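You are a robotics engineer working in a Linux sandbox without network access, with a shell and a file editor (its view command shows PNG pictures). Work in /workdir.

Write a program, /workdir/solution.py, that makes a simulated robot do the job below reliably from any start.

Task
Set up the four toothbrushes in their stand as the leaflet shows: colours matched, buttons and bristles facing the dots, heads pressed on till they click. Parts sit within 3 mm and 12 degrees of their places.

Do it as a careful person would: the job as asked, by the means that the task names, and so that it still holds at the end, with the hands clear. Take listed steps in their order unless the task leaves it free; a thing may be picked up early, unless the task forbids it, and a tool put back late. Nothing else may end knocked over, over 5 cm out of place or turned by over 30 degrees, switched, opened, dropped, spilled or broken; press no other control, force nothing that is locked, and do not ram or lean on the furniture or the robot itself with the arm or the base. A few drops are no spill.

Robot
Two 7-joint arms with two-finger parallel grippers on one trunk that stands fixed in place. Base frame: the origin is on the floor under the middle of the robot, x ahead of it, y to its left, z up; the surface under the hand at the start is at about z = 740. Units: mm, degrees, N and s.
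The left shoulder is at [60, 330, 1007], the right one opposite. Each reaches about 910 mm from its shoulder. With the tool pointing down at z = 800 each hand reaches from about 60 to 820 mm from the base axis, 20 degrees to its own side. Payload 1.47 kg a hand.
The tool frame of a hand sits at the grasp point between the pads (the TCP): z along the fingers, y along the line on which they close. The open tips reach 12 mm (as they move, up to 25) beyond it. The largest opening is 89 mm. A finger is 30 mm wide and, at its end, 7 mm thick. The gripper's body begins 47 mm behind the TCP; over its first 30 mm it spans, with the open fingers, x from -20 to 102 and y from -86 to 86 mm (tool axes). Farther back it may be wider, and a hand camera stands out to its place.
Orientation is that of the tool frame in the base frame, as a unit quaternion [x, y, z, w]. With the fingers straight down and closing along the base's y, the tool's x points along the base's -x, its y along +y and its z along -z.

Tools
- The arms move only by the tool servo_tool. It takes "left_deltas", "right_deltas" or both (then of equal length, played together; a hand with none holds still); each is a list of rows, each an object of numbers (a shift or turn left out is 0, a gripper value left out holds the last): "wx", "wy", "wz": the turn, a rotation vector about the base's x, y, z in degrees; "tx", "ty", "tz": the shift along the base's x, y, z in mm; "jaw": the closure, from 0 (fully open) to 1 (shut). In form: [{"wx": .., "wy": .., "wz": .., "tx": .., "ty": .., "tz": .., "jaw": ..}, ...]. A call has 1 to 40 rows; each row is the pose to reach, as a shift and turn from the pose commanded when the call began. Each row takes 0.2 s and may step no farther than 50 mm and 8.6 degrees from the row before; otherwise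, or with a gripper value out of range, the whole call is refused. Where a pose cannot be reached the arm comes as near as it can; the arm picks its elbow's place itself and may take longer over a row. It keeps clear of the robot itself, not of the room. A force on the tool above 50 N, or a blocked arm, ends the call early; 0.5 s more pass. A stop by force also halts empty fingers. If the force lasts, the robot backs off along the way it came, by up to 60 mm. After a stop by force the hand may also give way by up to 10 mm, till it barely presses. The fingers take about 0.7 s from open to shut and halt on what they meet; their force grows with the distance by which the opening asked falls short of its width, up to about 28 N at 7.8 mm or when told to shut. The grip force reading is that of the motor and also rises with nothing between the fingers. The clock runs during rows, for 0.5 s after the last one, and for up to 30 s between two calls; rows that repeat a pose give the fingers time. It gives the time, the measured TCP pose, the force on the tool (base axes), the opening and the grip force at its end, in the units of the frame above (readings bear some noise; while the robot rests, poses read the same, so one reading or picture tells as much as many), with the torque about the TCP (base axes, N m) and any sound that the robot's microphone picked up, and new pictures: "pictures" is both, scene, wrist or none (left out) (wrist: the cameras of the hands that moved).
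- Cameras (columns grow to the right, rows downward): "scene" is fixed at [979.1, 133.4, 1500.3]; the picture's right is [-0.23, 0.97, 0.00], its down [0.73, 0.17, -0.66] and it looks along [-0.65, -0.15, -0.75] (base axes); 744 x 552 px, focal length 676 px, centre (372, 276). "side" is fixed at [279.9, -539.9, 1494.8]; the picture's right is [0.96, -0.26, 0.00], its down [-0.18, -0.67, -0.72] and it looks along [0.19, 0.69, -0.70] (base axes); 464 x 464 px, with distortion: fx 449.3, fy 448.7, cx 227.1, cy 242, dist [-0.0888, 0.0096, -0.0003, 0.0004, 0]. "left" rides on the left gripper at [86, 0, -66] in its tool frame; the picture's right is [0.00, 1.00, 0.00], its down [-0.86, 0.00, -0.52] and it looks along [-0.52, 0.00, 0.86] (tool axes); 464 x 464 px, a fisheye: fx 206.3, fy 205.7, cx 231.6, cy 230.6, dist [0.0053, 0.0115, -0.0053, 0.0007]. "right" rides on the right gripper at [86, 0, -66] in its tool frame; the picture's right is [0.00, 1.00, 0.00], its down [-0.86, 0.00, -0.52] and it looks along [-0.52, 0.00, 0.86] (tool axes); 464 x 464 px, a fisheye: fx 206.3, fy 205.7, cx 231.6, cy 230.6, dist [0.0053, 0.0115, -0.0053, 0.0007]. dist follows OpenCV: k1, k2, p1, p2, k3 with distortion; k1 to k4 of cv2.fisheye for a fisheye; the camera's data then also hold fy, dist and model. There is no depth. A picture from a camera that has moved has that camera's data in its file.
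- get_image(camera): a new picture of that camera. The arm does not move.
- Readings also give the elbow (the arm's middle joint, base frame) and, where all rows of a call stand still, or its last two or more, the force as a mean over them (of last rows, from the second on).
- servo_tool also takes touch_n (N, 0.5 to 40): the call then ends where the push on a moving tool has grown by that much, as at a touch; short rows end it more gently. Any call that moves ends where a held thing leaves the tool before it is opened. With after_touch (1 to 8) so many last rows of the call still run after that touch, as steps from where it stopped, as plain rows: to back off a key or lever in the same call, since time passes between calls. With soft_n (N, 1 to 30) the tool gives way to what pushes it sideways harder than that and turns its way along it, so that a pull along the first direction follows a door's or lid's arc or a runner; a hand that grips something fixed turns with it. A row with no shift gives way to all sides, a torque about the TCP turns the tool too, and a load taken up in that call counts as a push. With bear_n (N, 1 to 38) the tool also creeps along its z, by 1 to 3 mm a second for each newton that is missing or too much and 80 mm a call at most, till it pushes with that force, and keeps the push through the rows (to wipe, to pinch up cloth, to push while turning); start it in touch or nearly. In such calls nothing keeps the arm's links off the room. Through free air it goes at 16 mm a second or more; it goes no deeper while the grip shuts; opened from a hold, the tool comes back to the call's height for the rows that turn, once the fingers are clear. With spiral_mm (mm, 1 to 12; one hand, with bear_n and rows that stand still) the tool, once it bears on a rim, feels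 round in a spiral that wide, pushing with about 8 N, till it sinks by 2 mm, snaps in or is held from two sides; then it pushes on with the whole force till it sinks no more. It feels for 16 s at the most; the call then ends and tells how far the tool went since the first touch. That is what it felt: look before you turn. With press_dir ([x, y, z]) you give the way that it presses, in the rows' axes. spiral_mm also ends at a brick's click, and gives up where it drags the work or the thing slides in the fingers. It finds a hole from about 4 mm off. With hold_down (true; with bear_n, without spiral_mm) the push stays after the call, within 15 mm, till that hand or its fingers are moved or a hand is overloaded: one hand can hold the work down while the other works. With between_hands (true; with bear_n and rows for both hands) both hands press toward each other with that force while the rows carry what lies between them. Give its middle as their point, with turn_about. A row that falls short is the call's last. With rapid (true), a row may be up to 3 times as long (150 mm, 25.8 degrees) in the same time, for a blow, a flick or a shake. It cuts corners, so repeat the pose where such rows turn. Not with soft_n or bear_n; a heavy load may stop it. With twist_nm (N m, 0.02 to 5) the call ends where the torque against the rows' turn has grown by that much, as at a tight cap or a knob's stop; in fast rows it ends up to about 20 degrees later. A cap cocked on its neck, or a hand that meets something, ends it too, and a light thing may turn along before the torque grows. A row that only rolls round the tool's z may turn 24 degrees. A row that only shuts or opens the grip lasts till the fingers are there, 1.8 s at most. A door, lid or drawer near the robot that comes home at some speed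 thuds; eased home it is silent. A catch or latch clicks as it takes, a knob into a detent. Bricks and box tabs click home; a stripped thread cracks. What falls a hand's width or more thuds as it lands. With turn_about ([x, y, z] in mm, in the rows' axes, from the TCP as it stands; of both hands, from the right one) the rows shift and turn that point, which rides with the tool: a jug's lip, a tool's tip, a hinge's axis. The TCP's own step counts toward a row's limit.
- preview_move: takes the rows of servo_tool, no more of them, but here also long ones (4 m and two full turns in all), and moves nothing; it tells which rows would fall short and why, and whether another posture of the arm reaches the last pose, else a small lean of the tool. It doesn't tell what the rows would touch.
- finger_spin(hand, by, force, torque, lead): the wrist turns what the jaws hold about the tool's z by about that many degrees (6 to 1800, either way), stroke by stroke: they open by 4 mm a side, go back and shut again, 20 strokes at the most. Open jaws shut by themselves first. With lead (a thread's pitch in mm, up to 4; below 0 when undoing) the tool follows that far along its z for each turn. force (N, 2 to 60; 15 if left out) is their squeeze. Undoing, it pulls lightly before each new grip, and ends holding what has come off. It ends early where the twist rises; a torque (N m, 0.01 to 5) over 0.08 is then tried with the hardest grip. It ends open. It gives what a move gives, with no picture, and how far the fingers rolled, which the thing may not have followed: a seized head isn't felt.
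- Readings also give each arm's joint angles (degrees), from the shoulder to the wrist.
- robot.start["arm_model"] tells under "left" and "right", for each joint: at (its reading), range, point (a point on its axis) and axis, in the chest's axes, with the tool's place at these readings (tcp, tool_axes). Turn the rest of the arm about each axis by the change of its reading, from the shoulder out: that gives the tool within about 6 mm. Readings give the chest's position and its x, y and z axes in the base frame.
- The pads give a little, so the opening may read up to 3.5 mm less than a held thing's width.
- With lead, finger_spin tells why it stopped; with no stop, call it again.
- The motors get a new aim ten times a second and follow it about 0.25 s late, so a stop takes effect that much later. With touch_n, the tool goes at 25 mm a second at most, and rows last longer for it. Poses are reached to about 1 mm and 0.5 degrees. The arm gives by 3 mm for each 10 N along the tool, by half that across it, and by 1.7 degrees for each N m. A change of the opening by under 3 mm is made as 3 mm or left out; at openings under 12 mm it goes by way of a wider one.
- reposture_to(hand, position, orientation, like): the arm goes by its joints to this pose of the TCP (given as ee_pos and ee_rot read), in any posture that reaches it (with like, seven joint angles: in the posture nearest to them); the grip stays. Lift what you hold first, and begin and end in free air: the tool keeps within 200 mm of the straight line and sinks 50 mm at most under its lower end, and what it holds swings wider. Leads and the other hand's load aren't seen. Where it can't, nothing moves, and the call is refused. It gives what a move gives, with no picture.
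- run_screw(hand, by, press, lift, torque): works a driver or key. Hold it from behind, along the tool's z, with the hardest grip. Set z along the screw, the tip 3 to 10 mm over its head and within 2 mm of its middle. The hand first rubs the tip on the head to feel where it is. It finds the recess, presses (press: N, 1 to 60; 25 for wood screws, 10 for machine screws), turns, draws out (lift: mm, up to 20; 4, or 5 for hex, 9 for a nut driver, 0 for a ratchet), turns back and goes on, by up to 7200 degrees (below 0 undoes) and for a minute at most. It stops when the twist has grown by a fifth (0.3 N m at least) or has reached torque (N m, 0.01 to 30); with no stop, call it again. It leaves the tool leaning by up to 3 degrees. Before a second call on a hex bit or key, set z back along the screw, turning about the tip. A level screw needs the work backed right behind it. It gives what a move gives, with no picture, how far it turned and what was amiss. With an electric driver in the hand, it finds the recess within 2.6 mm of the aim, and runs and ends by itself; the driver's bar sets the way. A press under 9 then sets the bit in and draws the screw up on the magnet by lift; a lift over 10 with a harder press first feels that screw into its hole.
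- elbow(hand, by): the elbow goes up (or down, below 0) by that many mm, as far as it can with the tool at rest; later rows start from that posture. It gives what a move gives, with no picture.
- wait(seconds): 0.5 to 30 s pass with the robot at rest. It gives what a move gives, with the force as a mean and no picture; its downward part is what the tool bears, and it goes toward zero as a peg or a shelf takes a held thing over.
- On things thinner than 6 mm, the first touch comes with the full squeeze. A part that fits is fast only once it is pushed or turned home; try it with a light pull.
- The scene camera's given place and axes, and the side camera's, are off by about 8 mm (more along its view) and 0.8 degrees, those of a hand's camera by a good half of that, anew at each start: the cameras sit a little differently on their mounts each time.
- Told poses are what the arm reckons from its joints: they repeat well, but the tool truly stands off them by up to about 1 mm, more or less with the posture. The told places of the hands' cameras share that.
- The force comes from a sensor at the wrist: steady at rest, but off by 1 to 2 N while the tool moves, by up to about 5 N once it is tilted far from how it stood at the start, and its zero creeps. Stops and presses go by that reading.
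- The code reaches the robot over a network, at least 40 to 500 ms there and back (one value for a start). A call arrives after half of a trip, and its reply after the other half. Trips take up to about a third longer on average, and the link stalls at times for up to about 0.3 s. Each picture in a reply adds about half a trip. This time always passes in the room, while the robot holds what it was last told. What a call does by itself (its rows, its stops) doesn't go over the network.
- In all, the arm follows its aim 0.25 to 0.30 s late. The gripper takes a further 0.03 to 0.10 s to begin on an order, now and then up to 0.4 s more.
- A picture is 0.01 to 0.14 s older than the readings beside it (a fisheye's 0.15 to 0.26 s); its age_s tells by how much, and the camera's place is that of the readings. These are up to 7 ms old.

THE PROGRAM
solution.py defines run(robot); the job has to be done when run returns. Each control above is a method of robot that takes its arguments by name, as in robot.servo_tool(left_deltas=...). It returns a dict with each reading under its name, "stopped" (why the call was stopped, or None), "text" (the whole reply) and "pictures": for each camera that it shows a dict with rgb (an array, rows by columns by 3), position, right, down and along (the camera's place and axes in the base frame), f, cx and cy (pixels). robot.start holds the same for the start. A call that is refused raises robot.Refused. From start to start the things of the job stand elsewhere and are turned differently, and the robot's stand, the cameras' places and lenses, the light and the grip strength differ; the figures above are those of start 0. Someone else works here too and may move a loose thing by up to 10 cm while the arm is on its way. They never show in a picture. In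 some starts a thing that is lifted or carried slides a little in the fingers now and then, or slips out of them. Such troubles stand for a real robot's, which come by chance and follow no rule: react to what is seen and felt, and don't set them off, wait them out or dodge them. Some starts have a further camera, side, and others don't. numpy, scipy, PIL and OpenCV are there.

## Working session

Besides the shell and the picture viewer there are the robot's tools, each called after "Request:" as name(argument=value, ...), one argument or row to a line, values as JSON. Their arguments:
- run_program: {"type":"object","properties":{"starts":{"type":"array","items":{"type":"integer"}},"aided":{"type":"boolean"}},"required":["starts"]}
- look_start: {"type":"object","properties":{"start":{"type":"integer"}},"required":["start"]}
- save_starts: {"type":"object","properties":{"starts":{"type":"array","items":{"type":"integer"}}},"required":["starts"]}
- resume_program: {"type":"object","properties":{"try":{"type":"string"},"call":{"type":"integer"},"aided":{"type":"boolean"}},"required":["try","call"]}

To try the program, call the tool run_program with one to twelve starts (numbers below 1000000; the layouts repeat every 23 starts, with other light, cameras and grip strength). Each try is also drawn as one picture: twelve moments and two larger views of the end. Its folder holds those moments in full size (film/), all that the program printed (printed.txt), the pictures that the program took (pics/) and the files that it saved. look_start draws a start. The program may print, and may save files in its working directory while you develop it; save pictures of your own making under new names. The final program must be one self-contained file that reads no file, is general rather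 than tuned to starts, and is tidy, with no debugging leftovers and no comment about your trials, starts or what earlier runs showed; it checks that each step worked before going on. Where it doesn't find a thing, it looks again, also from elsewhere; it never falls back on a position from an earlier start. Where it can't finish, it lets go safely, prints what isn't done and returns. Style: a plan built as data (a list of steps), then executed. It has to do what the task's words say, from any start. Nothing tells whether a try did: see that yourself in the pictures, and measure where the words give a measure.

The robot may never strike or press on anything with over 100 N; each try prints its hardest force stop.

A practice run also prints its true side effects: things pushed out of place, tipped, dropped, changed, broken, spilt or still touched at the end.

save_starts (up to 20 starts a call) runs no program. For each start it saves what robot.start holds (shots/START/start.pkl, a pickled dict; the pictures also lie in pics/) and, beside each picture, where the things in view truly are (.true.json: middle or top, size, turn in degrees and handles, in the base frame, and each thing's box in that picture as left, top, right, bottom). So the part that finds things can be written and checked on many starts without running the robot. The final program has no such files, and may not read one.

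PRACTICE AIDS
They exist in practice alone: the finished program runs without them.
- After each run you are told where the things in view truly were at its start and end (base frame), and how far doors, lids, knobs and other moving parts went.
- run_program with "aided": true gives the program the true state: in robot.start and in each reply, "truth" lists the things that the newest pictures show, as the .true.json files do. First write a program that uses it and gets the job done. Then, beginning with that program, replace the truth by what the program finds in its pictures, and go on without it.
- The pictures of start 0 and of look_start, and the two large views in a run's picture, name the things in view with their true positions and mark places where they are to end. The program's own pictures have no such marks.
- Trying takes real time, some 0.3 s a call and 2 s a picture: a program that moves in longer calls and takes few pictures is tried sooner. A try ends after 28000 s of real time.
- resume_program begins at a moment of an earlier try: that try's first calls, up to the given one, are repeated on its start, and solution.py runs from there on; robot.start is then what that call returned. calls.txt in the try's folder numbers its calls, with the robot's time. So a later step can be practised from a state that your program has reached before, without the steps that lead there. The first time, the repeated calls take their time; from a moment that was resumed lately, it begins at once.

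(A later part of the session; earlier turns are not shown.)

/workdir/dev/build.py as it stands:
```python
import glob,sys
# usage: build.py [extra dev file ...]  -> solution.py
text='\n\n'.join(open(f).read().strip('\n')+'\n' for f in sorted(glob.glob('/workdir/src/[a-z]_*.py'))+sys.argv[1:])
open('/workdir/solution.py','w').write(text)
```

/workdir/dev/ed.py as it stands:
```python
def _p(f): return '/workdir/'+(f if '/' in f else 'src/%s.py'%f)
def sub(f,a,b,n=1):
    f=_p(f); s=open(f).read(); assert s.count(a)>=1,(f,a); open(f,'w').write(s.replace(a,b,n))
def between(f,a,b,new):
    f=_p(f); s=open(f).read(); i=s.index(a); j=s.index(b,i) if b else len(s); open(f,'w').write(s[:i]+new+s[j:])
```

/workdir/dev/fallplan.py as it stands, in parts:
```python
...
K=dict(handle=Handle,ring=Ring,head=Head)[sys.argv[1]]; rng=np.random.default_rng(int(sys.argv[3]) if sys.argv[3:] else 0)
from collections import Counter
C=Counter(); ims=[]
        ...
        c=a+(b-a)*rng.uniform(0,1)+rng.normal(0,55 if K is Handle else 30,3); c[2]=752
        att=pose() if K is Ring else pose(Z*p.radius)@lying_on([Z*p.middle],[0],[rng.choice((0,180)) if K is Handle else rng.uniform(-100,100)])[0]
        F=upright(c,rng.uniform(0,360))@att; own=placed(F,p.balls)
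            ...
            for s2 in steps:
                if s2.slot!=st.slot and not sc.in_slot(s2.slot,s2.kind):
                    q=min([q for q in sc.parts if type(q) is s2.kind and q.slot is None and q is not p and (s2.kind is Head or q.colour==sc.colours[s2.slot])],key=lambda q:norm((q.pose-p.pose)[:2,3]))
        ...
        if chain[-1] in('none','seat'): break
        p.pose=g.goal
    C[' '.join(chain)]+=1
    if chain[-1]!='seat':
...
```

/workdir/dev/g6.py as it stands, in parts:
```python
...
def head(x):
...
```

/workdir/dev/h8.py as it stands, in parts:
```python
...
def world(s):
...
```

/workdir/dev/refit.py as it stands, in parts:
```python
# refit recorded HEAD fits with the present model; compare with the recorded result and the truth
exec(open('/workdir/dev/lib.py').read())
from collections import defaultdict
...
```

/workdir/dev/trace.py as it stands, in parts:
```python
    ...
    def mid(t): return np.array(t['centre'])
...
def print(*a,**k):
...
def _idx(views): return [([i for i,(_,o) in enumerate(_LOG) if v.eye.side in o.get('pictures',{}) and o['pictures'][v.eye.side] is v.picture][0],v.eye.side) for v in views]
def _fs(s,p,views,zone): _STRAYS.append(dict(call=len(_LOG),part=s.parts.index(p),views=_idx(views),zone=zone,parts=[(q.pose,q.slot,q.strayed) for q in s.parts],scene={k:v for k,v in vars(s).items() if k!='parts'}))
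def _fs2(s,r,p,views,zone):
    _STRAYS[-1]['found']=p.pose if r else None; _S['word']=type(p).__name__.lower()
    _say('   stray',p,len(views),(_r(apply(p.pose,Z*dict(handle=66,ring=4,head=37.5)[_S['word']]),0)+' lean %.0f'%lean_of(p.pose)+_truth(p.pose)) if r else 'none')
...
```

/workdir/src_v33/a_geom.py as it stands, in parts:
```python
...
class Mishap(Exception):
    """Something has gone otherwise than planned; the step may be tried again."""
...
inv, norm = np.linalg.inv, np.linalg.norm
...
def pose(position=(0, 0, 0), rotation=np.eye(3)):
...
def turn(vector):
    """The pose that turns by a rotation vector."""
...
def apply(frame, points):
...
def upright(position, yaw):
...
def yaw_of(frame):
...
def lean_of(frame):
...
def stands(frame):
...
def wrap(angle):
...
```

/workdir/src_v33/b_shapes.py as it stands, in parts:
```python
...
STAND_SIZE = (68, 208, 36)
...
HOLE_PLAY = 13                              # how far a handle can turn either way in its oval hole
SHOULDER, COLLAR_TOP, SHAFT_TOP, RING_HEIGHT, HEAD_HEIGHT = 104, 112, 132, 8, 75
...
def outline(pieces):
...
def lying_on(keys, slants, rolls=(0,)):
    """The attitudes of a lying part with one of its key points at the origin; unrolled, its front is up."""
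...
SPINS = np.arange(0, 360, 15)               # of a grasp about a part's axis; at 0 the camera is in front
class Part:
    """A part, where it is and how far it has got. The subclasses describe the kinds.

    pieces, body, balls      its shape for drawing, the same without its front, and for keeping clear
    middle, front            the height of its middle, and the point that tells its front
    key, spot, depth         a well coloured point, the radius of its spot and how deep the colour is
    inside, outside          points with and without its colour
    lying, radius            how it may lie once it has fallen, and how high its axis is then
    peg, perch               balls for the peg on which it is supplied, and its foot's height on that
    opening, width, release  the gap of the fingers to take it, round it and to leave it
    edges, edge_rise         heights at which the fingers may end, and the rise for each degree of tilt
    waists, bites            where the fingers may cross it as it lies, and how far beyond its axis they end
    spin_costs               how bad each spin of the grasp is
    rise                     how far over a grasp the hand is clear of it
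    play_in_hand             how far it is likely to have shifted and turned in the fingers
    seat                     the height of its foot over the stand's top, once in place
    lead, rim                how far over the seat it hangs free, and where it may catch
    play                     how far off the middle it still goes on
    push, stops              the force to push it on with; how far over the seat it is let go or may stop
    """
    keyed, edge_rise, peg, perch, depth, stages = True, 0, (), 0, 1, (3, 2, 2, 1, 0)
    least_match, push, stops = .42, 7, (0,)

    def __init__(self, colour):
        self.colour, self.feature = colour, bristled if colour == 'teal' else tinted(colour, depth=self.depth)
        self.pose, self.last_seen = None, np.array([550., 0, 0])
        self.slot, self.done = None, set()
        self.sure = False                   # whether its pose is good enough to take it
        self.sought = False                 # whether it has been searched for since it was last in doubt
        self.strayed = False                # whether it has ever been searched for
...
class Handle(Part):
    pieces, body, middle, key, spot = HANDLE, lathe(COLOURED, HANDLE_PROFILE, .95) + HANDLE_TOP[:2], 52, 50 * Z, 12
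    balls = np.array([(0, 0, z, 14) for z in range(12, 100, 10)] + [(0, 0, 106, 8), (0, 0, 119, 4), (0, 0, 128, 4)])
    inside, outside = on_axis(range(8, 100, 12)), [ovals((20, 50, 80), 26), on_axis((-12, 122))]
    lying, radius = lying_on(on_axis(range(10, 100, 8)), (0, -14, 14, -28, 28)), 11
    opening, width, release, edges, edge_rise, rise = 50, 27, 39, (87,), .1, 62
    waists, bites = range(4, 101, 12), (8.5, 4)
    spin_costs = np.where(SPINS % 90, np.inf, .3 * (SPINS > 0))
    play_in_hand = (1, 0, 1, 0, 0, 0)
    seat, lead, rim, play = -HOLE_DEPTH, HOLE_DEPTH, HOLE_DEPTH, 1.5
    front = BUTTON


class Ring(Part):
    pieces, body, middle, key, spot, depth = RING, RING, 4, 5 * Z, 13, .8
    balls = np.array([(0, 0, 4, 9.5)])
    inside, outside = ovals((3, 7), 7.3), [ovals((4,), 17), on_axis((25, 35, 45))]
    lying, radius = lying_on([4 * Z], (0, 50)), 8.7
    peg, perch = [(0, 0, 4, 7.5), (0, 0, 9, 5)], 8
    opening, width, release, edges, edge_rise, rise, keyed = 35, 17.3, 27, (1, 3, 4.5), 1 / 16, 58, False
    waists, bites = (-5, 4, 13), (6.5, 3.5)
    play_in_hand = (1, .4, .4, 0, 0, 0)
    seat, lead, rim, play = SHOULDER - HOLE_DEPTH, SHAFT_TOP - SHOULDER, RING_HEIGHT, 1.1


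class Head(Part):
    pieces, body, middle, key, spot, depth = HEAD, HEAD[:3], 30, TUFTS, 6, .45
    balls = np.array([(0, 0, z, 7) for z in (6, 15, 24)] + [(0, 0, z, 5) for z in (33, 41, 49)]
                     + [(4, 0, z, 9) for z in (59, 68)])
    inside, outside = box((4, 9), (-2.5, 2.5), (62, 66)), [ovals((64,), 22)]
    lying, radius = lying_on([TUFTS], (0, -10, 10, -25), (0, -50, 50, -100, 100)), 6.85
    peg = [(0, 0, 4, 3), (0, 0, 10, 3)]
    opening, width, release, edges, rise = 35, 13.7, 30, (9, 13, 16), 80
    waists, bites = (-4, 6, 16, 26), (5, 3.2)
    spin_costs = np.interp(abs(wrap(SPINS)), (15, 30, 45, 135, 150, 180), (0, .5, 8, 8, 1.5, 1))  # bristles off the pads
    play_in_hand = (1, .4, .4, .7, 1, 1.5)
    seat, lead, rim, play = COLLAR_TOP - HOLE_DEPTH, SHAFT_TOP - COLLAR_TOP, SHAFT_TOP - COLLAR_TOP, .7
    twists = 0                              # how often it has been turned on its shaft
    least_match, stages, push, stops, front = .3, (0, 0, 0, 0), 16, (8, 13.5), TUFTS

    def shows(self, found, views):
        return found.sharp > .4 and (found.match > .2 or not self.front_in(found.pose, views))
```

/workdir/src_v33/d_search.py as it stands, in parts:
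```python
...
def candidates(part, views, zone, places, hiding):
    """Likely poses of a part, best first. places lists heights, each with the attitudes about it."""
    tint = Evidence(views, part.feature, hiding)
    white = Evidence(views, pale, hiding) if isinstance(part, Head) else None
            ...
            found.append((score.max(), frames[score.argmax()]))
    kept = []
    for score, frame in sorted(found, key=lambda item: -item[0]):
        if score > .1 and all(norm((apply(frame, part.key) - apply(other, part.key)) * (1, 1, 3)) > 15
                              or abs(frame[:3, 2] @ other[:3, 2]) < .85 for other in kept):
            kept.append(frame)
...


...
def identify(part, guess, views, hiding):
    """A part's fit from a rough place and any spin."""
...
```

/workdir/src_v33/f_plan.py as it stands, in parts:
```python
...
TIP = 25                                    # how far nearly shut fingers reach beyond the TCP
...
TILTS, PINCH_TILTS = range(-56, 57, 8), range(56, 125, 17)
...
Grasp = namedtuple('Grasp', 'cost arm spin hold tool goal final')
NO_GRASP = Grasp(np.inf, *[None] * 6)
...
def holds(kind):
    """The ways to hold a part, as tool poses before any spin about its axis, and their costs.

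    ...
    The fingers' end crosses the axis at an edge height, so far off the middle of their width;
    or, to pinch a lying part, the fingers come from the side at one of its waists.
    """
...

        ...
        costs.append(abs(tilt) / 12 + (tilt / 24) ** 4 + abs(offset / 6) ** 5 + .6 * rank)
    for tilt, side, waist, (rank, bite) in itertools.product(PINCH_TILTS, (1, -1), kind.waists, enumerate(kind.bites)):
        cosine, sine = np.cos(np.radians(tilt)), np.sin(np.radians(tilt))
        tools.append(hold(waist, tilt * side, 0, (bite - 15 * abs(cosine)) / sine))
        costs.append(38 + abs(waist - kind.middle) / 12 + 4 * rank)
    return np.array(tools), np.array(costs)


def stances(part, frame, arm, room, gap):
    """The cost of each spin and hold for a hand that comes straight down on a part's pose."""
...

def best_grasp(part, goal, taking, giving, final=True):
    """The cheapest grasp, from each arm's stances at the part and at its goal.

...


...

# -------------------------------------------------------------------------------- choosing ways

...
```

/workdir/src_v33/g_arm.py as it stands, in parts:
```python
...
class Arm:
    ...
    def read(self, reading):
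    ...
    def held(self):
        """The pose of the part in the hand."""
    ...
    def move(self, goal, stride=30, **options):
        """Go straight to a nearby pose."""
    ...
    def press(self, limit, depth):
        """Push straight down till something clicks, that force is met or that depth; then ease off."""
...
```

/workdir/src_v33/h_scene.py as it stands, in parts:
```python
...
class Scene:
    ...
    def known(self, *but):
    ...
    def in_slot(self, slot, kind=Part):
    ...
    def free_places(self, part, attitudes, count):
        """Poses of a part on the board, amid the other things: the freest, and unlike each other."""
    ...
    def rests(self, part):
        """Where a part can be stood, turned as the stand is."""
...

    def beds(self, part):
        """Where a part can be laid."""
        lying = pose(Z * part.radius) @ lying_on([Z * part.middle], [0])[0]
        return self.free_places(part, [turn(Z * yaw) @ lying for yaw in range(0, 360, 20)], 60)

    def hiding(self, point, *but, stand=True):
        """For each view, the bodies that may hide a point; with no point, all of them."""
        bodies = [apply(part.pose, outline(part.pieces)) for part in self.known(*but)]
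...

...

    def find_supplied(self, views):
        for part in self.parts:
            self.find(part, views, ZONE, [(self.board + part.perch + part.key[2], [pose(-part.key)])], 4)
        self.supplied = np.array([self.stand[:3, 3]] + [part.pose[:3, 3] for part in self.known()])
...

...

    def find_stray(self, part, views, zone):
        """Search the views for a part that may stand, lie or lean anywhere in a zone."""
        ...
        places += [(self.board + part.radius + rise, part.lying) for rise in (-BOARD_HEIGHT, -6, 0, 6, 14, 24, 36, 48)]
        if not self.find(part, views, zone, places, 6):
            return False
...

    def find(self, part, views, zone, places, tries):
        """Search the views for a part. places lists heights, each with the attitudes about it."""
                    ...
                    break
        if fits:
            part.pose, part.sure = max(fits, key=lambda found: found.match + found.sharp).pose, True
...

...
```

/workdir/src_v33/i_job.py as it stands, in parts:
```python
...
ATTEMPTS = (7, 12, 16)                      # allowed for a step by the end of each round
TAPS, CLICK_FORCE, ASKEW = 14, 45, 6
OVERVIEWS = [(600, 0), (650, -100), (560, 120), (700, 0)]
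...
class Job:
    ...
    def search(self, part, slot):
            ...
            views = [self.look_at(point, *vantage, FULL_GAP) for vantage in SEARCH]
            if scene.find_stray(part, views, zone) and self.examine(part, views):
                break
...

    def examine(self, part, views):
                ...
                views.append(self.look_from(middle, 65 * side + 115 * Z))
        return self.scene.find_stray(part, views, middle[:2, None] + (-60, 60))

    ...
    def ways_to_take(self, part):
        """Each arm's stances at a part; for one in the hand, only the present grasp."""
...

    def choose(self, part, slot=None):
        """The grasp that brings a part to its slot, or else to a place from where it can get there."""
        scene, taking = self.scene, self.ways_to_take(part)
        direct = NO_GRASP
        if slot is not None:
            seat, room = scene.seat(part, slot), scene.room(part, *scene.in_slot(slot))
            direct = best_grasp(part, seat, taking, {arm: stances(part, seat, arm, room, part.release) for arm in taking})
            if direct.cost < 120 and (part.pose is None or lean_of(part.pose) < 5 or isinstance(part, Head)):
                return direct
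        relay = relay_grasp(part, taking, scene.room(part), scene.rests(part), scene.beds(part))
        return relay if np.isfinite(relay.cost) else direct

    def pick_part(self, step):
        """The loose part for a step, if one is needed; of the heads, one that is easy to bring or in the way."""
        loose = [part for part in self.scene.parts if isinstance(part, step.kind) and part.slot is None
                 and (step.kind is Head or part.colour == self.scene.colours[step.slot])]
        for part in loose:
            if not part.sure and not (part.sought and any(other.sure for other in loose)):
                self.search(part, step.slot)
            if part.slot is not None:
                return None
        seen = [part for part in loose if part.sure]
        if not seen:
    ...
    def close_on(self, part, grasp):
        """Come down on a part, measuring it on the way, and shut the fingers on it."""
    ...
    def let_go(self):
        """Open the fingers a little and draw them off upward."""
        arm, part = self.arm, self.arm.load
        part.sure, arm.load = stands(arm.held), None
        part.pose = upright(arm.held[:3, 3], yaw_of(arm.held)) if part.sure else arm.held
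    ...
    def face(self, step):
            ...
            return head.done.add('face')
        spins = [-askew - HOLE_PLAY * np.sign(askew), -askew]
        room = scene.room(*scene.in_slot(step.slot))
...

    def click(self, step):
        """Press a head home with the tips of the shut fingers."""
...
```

```bash
cd /workdir; cat > /tmp/e1.py <<'EOF'
import sys; sys.path.insert(0,'/workdir/dev')
from ed import *
# --- shapes
sub('b_shapes',"""    lying, radius            how it may lie once it has fallen, and how high its axis is then
""","""    lying, radius            how it may lie once it has fallen, and how high its axis is then
    bed_slant                how steeply it is let go where it can't be stood up
""")
sub('b_shapes',"""    waists, bites            where the fingers may cross it as it lies, and how far beyond its axis they end
    spin_costs               how bad each spin of the grasp is
""","""    waists, bites            where the fingers may cross it as it lies, and how far beyond its axis they end
    span                     up to what height it is thick enough to be held
    spin_costs, turning      how bad each spin of the grasp is, and to bring it to its seat turned wrongly
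""")
sub('b_shapes',"""    keyed, edge_rise, peg, perch, depth, stages = True, 0, (), 0, 1, (3, 2, 2, 1, 0)
""","""    keyed, edge_rise, peg, perch, bed_slant, depth, stages = True, 0, (), 0, 0, 1, (3, 2, 2, 1, 0)
""")
sub('b_shapes',"""    waists, bites = range(4, 101, 12), (8.5, 4)
    spin_costs = np.where(SPINS % 90, np.inf, .3 * (SPINS > 0))
""","""    waists, bites, span = range(4, 101, 12), (8.5, 4), 100
    spin_costs, turning = np.where(SPINS % 90, np.inf, .3 * (SPINS > 0)), np.inf
""")
sub('b_shapes',"""    lying, radius = lying_on([4 * Z], (0, 50)), 8.7
""","""    lying, radius, bed_slant = lying_on([4 * Z], (0, 50)), 8.7, 50
""")
sub('b_shapes',"""    waists, bites = (-5, 4, 13), (6.5, 3.5)
""","""    waists, bites, span = (-5, 0, 4, 8, 13), (6.5, 3.5), RING_HEIGHT
    spin_costs, turning = 0. * SPINS, 0
""")
sub('b_shapes',"""    waists, bites = (-4, 6, 16, 26), (5, 3.2)
""","""    waists, bites, span, turning = (-4, 6, 16, 26), (5, 3.2), 21.6, 30
""")
# --- plan
between('f_plan',"    for tilt, side, waist, (rank, bite) in","    return np.array(tools), np.array(costs)","""    for tilt, side, waist, (rank, bite) in itertools.product(PINCH_TILTS, (1, -1), kind.waists, enumerate(kind.bites)):
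        cosine, sine = np.cos(np.radians(tilt)), np.sin(np.radians(tilt))
        beyond, along = (bite - 15 * abs(cosine)) / sine, np.arange(-20., 21)
        touched = along[(abs(along) * sine < 14.5) & (beyond + along * cosine > 1.5)]
        if len(touched) and (abs(2 * (waist + touched - touched.mean()) - kind.span) < kind.span).sum() > 6:
            tools.append(hold(waist - touched.mean(), tilt * side, 0, beyond))
            costs.append(38 + abs(waist - kind.middle) / 12 + 4 * rank)
""")
sub('f_plan',"or, to pinch a lying part, the fingers come from the side at one of its waists.","or, to pinch a lying part, the fingers come from the side and the pads cover one of its waists.")
between('f_plan',"def best_grasp(","# -------------------------------------------------------------------------------- choosing ways",'''def best_grasp(part, goal, taking, giving, turning, final=True):
    """The cheapest grasp, from each arm's stances at the part and at its goal.

    turning is what it costs if the part arrives turned otherwise than the goal is.
    """
    apart = abs(wrap(SPINS[:, None] - SPINS))
    pairing = np.where(apart > 0, turning * (1 + apart / 540) + apart / 180, 0)
    pairing += (part.spin_costs if final else np.fmin(part.spin_costs, 8))[:, None]
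    grasps = []
    for arm in taking:
        cost = taking[arm][:, None] + giving[arm] + pairing[..., None]
        take, give, hold = np.unravel_index(cost.argmin(), cost.shape)
        grasps.append(Grasp(cost.min(), arm, take, hold, turn(Z * SPINS[take]) @ holds(type(part))[0][hold],
                            goal @ turn(Z * (SPINS[give] - SPINS[take])), final))
    return min(grasps, key=lambda grasp: grasp.cost)


def relay_grasp(part, taking, room, rests, beds, onward):
    """The grasp by which a part is stood on one of the rests; failing that, laid on one of the beds.

    onward gives for each arm what each hold would cost on the way on from a bed.
    """
    def onto(frame):
        giving = {arm: stances(part, frame, arm, room, part.release) for arm in onward}
        grasp = best_grasp(part, frame, taking, giving, 0, final=False)
        later = 40 if stands(frame) else 120 + min((giving[arm] + onward[arm]).min() for arm in onward)
        return grasp._replace(cost=grasp.cost + later)

    best = min([NO_GRASP, *map(onto, rests)], key=lambda grasp: grasp.cost)
    return min([best, *map(onto, beds if best.cost > 240 else [])], key=lambda grasp: grasp.cost)


''')
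# --- scene
between('h_scene',"    def beds(self, part):","    def hiding(",'''    def beds(self, part):
        """Where a part can be laid; a ring is set on its edge so that it settles flat."""
        lying = lying_on([Z * part.middle], [part.bed_slant])[0]
        lying = pose(Z * (part.radius + part.bed_slant / 10)) @ lying
        return self.free_places(part, [turn(Z * yaw) @ lying for yaw in range(0, 360, 20)], 60)

''')
sub('h_scene',"[pose(-part.key)])], 4)","[pose(-part.key)])], 4, .75)")
sub('h_scene',"def find_stray(self, part, views, zone):","def find_stray(self, part, views, zone, strictness):")
sub('h_scene',"zone, places, 6):","zone, places, 6, strictness):")
between('h_scene',"    def find(self, part","        if fits:",'''    def is_free(self, part, frame):
        """Whether a part could be at a pose, given the stand and the other parts."""
        points = apply(inv(self.stand) @ frame, outline(part.pieces)) + Z * STAND_SIZE[2] / 2
        return (not (2 * abs(points) < np.subtract(STAND_SIZE, 8)).all(1).any()
                and all(norm(apply(frame, part.key) - apply(other.pose, other.key)) > 12 for other in self.known(part)))

    def find(self, part, views, zone, places, tries, strictness):
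        """Search the views for a part. places lists heights, each with the attitudes about it."""
        fits = []
        hiding = self.hiding(None, part, stand=isinstance(part, Ring) and not part.strayed)
        for guess in candidates(part, views, zone, places, hiding)[:tries]:
            found = identify(part, guess, views, self.hiding(apply(guess, part.key), part))
            if found.match > strictness * part.least_match and found.sharp > .45 and self.is_free(part, found.pose):
                fits.append(found)
                if len(places) == 1 and found.match > part.least_match:
                    break
''')
# --- job
sub('i_job',"scene.find_stray(part, views, zone) and","scene.find_stray(part, views, zone, .75) and")
sub('i_job',"middle[:2, None] + (-60, 60))","middle[:2, None] + (-60, 60), 1)")
between('i_job',"    def choose(self, part","    def pick_part(",'''    def choose(self, part, slot=None):
        """The grasp that brings a part to its slot, or else to a place from where it can get there.

        A handle or a ring is first stood up. A head can't be, and goes straight on from where it lies.
        """
        scene, taking = self.scene, self.ways_to_take(part)
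        direct = NO_GRASP
        onward = dict.fromkeys(self.arms, np.where(holds(type(part))[0][:, 2, 2] < -.5, 0, np.inf))
        if slot is not None:
            seat, room = scene.seat(part, slot), scene.room(part, *scene.in_slot(slot))
            giving = {arm: stances(part, seat, arm, room, part.release) for arm in self.arms}
            direct = best_grasp(part, seat, taking, giving, part.turning)
            if isinstance(part, Head):
                onward = {arm: cost.min(0) for arm, cost in giving.items()}
            elif part.pose is not None and lean_of(part.pose) > 5:
                direct = direct._replace(cost=direct.cost + 1000)
            if direct.cost < 120:
                return direct
        relay = relay_grasp(part, taking, scene.room(part), scene.rests(part), scene.beds(part), onward)
        return min(direct, relay, key=lambda grasp: grasp.cost)

''')
between('i_job',"        spins = [-askew - HOLE_PLAY","    def click(self",'''        twist = -np.clip(askew, -LONGEST_TWIST, LONGEST_TWIST)
        spins = [0, twist + HOLE_PLAY * np.sign(twist), twist]
        room = scene.room(*scene.in_slot(step.slot))
        ends = [{arm: stances(head, head.pose @ turn(Z * spin), arm, room, head.gap) for arm in self.arms}
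                for spin in spins[:2]]
        grasp = best_grasp(head, head.pose, *ends, np.inf)
        if np.isinf(grasp.cost):
            raise Mishap(f'no grasp turns the {head}')
        self.close_on(head, grasp)
        arm, far_off, floor = self.arm, abs(askew) > 25, scene.seat(head, step.slot)[2, 3]
        start = pose(Z * far_off * (floor + head.stops[1] + 2 - arm.held[2, 3])) @ arm.aim @ arm.grip
        for spin in spins[not far_off:]:
            arm.move(start @ turn(Z * spin) @ inv(arm.grip), stride=8, rest=1)
        if far_off:
            arm.press(head.push, arm.held[2, 3] - floor - head.stops[0])
        self.let_go()
        head.slot, head.done, head.twists = step.slot, {'put'}, head.twists + (not far_off)

''')
sub('i_job',"TAPS, CLICK_FORCE, ASKEW = 14, 45, 6","TAPS, CLICK_FORCE, ASKEW, LONGEST_TWIST = 14, 45, 6, 62")
sub('dev/trace.py',"def _fs(s,p,views,zone):","def _fs(s,p,views,zone,k):")
sub('dev/trace.py',"def _fs2(s,r,p,views,zone):","def _fs2(s,r,p,views,zone,k):")
EOF
python3 /tmp/e1.py
cat dev/h8.py | head -40
(python3 dev/fallplan.py head 30 &  python3 dev/fallplan.py handle 25; wait)
```

```text
# offline: grasp choice + viewpoints for all layouts, from the true places
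exec(open('dev/lib.py').read())
sys.path.insert(0,'dev'); from layouts import layout
class Rb: pass
def world(s):
    r=Rb(); r.start=pickle.load(open(f'shots/{s}/start.pkl','rb')); job=Job(r); L=layout(s)
    sc=job.scene=Scene(tpose([t for t in L if 'stand' in t['name']][0],788),list(COLOURS))
    for t in L:
        for w,K in(('handle',Handle),('ring',Ring),('head',Head)):
            if w in t['name']:
                p=[p for p in sc.parts if type(p) is K and p.pose is None and (K is Head or p.colour==t['name'].split()[0])][0]; p.pose=tpose(t); p.sure=True
    sc.find=lambda *a:0; sc.find_supplied([]); return job
def vp(job,p,ah,up):
    pt=apply(p.pose,p.front); side=ah*p.pose[:3,0]+up*Z; o=[(*a.viewpoint(pt,side,job.room()),a) for a in job.arms]; T,c,a=min(o,key=lambda x:x[1]+.7*(x[2] is not job.arm))
    if T is None: return '[none]'
    s=unit(apply(inv(p.pose),(T@a.eye.mount)[:3,3])-p.front); return f"[{a.side[0]}{np.degrees(np.arctan2(s[1],s[0])):.0f},{np.degrees(np.arcsin(s[2])):.0f}{'' if s[0]>.45 else '!!'},{norm((T@a.eye.mount)[:3,3]-pt):.0f}]"
if __name__=='__main__':
  for s in map(int,sys.argv[1:]) if sys.argv[1:] else range(23):
    job=world(s); sc=job.scene; out=f'{s}:'
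    for st in make_plan(sc):
        if st.action=='put':
            p=job.pick_part(st); out+=' '+((vp(job,p,115,95) if p.keyed else '')); g=job.choose(p,st.slot); job.arm=g.arm
            out+=f"{g.arm.side[0]}{SPINS[g.spin]}/{180-lean_of(g.tool):.0f}"+('' if g.final else 'RELAY')+(f'!{g.cost:.0f}' if g.cost>12 else '')
            p.pose=sc.seat(p,st.slot); p.slot=st.slot
        elif st.action=='face': out+=vp(job,p,58,54)
    print(out)
handle {'bed rest seat': 8, 'rest seat': 10, 'later rest seat': 4, 'bed bed bed bed bed': 2, 'later none': 1} 5.091609477996826
head {'bed seat': 8, 'later none': 7, 'seat': 9, 'later seat': 3, 'later bed seat': 3} 5.833683013916016
```

```bash
cd /workdir; python3 -c "
import cv2,numpy as np
a=cv2.imread('v/handle.png');b=cv2.imread('v/head.png')
w=max(a.shape[1],b.shape[1]); f=lambda i:np.pad(i,((0,0),(0,w-i.shape[1]),(0,0)))
cv2.imwrite('v/a.png',np.vstack([f(a),f(b)]))"
```

```text
(no output)
```

View /workdir/v/a.png

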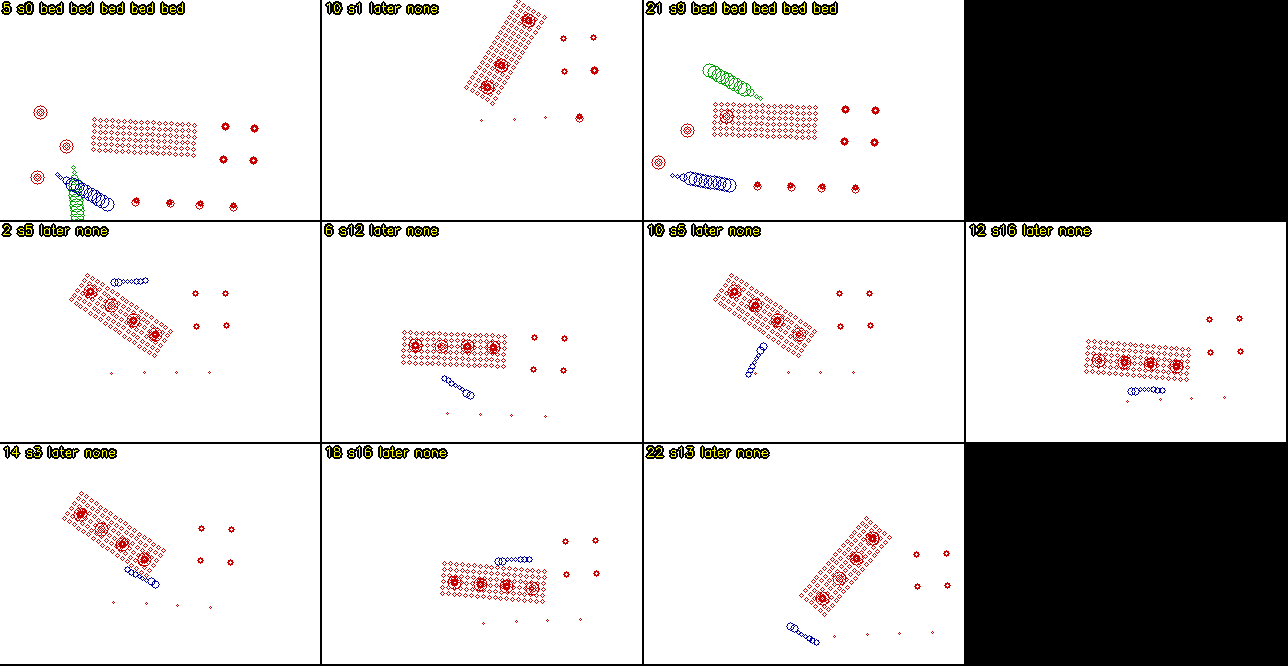

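```bash
cd /workdir; for d in runs/01[3-9]_* runs/02*; do n=$(grep -c "slipped" $d/out.txt 2>/dev/null); [ "${n:-0}" -gt 0 ] && echo "$(basename $d): $(grep -B1 'slipped' $d/out.txt | awk '/^[0-9]/{t=$3" "$4} /slipped/{printf "%s %s %s; ", t,$4,$5}')"; done | cut -c1-260; ls runs | wc -l
```

```text
015_start3: t107 take/put yellow handle; t133 travel/line_up yellow handle; t393 travel/line_up pink ring; 
016_start39: t187 travel/line_up pink handle; t338 take/put green ring; 
016_start42: t113 travel/line_up yellow handle; 
016_start43: t229 take/put blue handle; 
016_start44: t254 travel/line_up blue ring; 
016_start45: t211 take/put pink handle; 
021_start50: t148 take green handle; 
80
```

```bash
cd /workdir; cat > /tmp/e2.py <<'EOF'
import sys; sys.path.insert(0,'/workdir/dev')
from ed import *
between('f_plan',"def relay_grasp(","# -------------------------------------------------------------------------------- choosing ways",'''def relay_grasp(part, taking, room, rests, beds, onward):
    """The grasp by which a part is stood on one of the rests; failing that, laid on one of the beds.

    onward tells for each arm what each hold costs at the next place on from a bed.
    """
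    def onto(frame):
        giving = {arm: stances(part, frame, arm, room, part.release) for arm in onward}
        grasp = best_grasp(part, frame, taking, giving, 0, final=False)
        if not stands(frame):
            return grasp._replace(cost=grasp.cost + 120 + min((giving[arm] + onward[arm]).min() for arm in onward))
        onward.update({arm: np.minimum(onward[arm], 40 + giving[arm].min(0)) for arm in onward})
        return grasp._replace(cost=grasp.cost + 40)

    best = min([NO_GRASP, *map(onto, rests)], key=lambda grasp: grasp.cost)
    return min([best, *map(onto, beds if best.cost > 240 else [])], key=lambda grasp: grasp.cost)


''')
sub('i_job',"""        direct = NO_GRASP
        onward = dict.fromkeys(self.arms, np.where(holds(type(part))[0][:, 2, 2] < -.5, 0, np.inf))
""","""        direct, onward = NO_GRASP, dict.fromkeys(self.arms, np.inf if slot is not None else 0)
""")
sub('i_job',"part.sure, arm.load = stands(arm.held), None","part.sure, arm.load = lean_of(arm.held) < 25, None")
s=open('/workdir/dev/fallplan.py').read()
s=s.replace("att=pose() if K is Ring else","att=pose() if K is Ring and not SIDE else").replace("from collections","SIDE=sys.argv[4:]\nfrom collections")
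s=s.replace("        p.pose=g.goal\n","        p.pose=g.goal if not stands(g.goal) else upright((*g.goal[:2,3],752),yaw_of(g.goal))\n")
s=s.replace("""                if s2.slot!=st.slot and not sc.in_slot(s2.slot,s2.kind):""","""                if s2.slot!=st.slot and not sc.in_slot(s2.slot,s2.kind) and K is Head and s2.kind is Head:
                    s2,st=sorted((s2,st),key=steps.index); q=[q for q in sc.parts if type(q) is Head and q.slot is None and q is not p][0]; q.pose=sc.seat(q,s2.slot); q.slot=s2.slot
                elif s2.slot!=st.slot and not sc.in_slot(s2.slot,s2.kind):""")
open('/workdir/dev/fallplan.py','w').write(s)
EOF
python3 /tmp/e2.py; (python3 dev/fallplan.py head 30 &  python3 dev/fallplan.py handle 25; python3 dev/fallplan.py ring 20 1 side; wait)
```

```text
handle {'bed rest seat': 10, 'rest seat': 10, 'later rest seat': 4, 'later none': 1} 5.26833963394165
head {'bed seat': 8, 'later none': 7, 'seat': 9, 'later seat': 3, 'later bed seat': 3} 6.946805477142334
ring {'rest seat': 6, 'later none': 13, 'later rest seat': 1} 9.652626991271973
```

```bash
cd /workdir; cat > /tmp/e3.py <<'EOF'
import sys; sys.path.insert(0,'/workdir/dev')
from ed import *
sub('h_scene',"""        kept = []
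        for index in np.argsort(-spare)[:(spare > 8).sum()]:
            if len(kept) < count and all(norm(axes[index] - axes[other], axis=-1).max() > 45 for other in kept):
""","""        kept, ends = [], frames[:, :2] @ [(0, 0), (0, 0), (0, 120), (1, 1)]
        for index in np.argsort(-spare)[:(spare > 8).sum()]:
            if len(kept) < count and (norm(ends[kept] - ends[index], axis=1).max(1) > 45).all():
""")
EOF
python3 /tmp/e3.py; (python3 dev/fallplan.py head 30 &  python3 dev/fallplan.py ring 20 1 side; wait)
```

```text
head {'bed seat': 8, 'later none': 7, 'seat': 9, 'later seat': 3, 'later bed seat': 3} 6.457502126693726
ring {'rest seat': 6, 'later none': 13, 'later rest seat': 1} 9.221715450286865
```

View /workdir/v/ring.png

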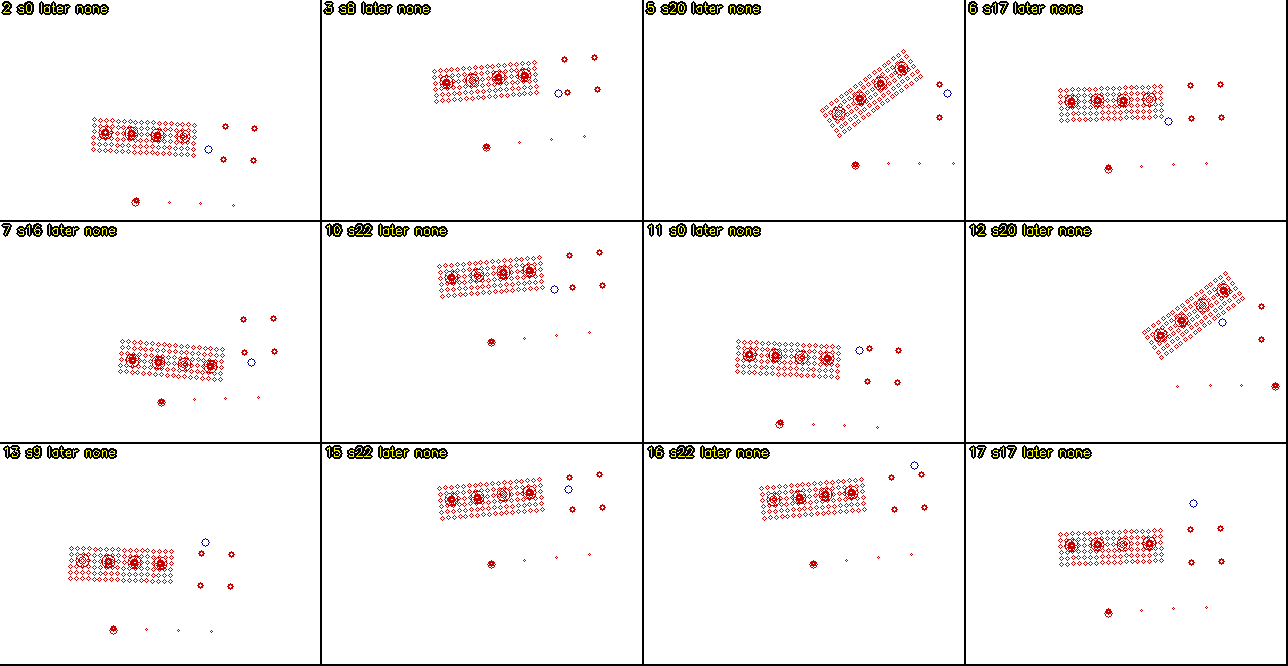

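```bash
cd /workdir; sed -i "s/^    C\[' '.join(chain)\]+=1/    chain[-1]+='(no take)'*all(np.isinf(c.min()) for c in job.ways_to_take(p).values())\n&/" dev/fallplan.py; (python3 dev/fallplan.py head 30 &  python3 dev/fallplan.py ring 20 1 side; wait)
```

```text
head {'bed seat': 8, 'later none(no take)': 7, 'seat': 9, 'later seat': 3, 'later bed seat': 3} 6.218667030334473
ring {'rest seat': 6, 'later none(no take)': 7, 'later none': 6, 'later rest seat': 1} 9.162092924118042
```

```bash
cd /workdir; cat > /tmp/d.py <<'EOF'
exec(open('dev/h8.py').read().split("if __name__")[0])
job=world(17); sc=job.scene; p=[p for p in sc.parts if type(p) is Ring][0]; p.strayed=True
H=holds(Ring)[0]; tilt=np.array([(180-lean_of(h))*np.sign(-h[0,2]) for h in H]); mid=np.array([apply(h,Z*TIP)[2] for h in H])
beds=sc.beds(p); print(len(beds)); room=sc.room(p)
G={a:np.min([stances(p,b,a,room,p.release).min(0) for b in beds],0) for a in job.arms}
for a in G: print(a.side,[(int(tilt[i]),int(mid[i]),int(G[a][i])) for i in np.where(np.isfinite(G[a]))[0] if abs(tilt[i])>50])
p.pose=upright((660,-150,752+8.7),30)@lying_on([4*Z],[0])[0]
for a,c in job.ways_to_take(p).items(): c=c.min(0); print('take',a.side,[(int(tilt[i]),int(mid[i]),int(c[i])) for i in np.where(np.isfinite(c))[0]])
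EOF
python3 /tmp/d.py
```

```text
60
left [(-55, 4, 34), (-55, 0, 35), (-55, 9, 35), (-55, -3, 47), (-55, 12, 47), (-55, 6, 34), (-55, 1, 35), (-55, 11, 35), (-55, -1, 47), (-55, 14, 47), (-55, 8, 35), (-55, 3, 36), (-55, 12, 36), (-55, 0, 48), (-55, 16, 48), (55, 4, 34), (55, 9, 35), (55, 0, 35), (55, 12, 47), (55, -3, 47), (55, 6, 34), (55, 11, 35), (55, 1, 35), (55, 14, 47), (55, -1, 47), (55, 8, 35), (55, 12, 36), (55, 3, 36), (55, 16, 48), (55, 0, 48), (55, -6, 38), (-55, -6, 38), (-73, 0, 39), (-89, 7, 42), (-89, 8, 44), (-89, 12, 43), (-89, 13, 47)]
right [(-55, 4, 34), (-55, 0, 35), (-55, 9, 35), (-55, -3, 47), (-55, 12, 47), (-55, 6, 34), (-55, 1, 35), (-55, 11, 35), (-55, -1, 47), (-55, 14, 48), (-55, 8, 35), (-55, 3, 36), (-55, 12, 36), (-55, 0, 48), (-55, 16, 49), (55, 4, 34), (55, 9, 35), (55, 0, 35), (55, 12, 47), (55, -3, 47), (55, 6, 34), (55, 11, 35), (55, 1, 35), (55, 14, 47), (55, -1, 47), (55, 8, 35), (55, 12, 36), (55, 3, 36), (55, 16, 48), (55, 0, 48), (55, -6, 38), (-55, -6, 38), (-73, 0, 41), (-89, 8, 49), (-89, 12, 44), (-89, 13, 47)]
take left []
take right []
```

```bash
cd /workdir; (python3 dev/h8.py 0 1 2 3 4 5 6 7 8 9 10 11 > /tmp/h8a.txt & python3 dev/h8.py 12 13 14 15 16 17 18 19 20 21 22 > /tmp/h8b.txt; wait); cat /tmp/h8a.txt /tmp/h8b.txt | grep -c RELAY; cat /tmp/h8a.txt /tmp/h8b.txt | grep -o '^[0-9]*:\|[lr][0-9]*/[0-9]*![0-9]*\|\[[^]]*!![^]]*\]\|none' | tr '\n' ' '; python3 dev/build.py dev/trace.py dev/drop.py
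```

```text
0
0: 1: [r17,80!!,81] [r-13,70!!,81] l30/24!12 [r2,70!!,81] 2: [r15,67!!,81] [r14,66!!,81] 3: [l4,70!!,80] [l4,70!!,80] [r3,71!!,80] 4: 5: [r16,66!!,81] [r16,66!!,81] 6: 7: r150/16!15 l150/24!12 8: 9: 10: [l3,71!!,80] [l3,71!!,80] l285/8!15 [l3,71!!,80] 11: [l-20,66!!,80] [l-20,65!!,80] [l-19,65!!,80] 12: 13: [l-4,70!!,80] 14: 15: [r-1,72!!,80] [r-1,72!!,80] 16: r285/16!13 17: 18: 19: r240/8!17 20: 21: 22: r150/16!15 
```

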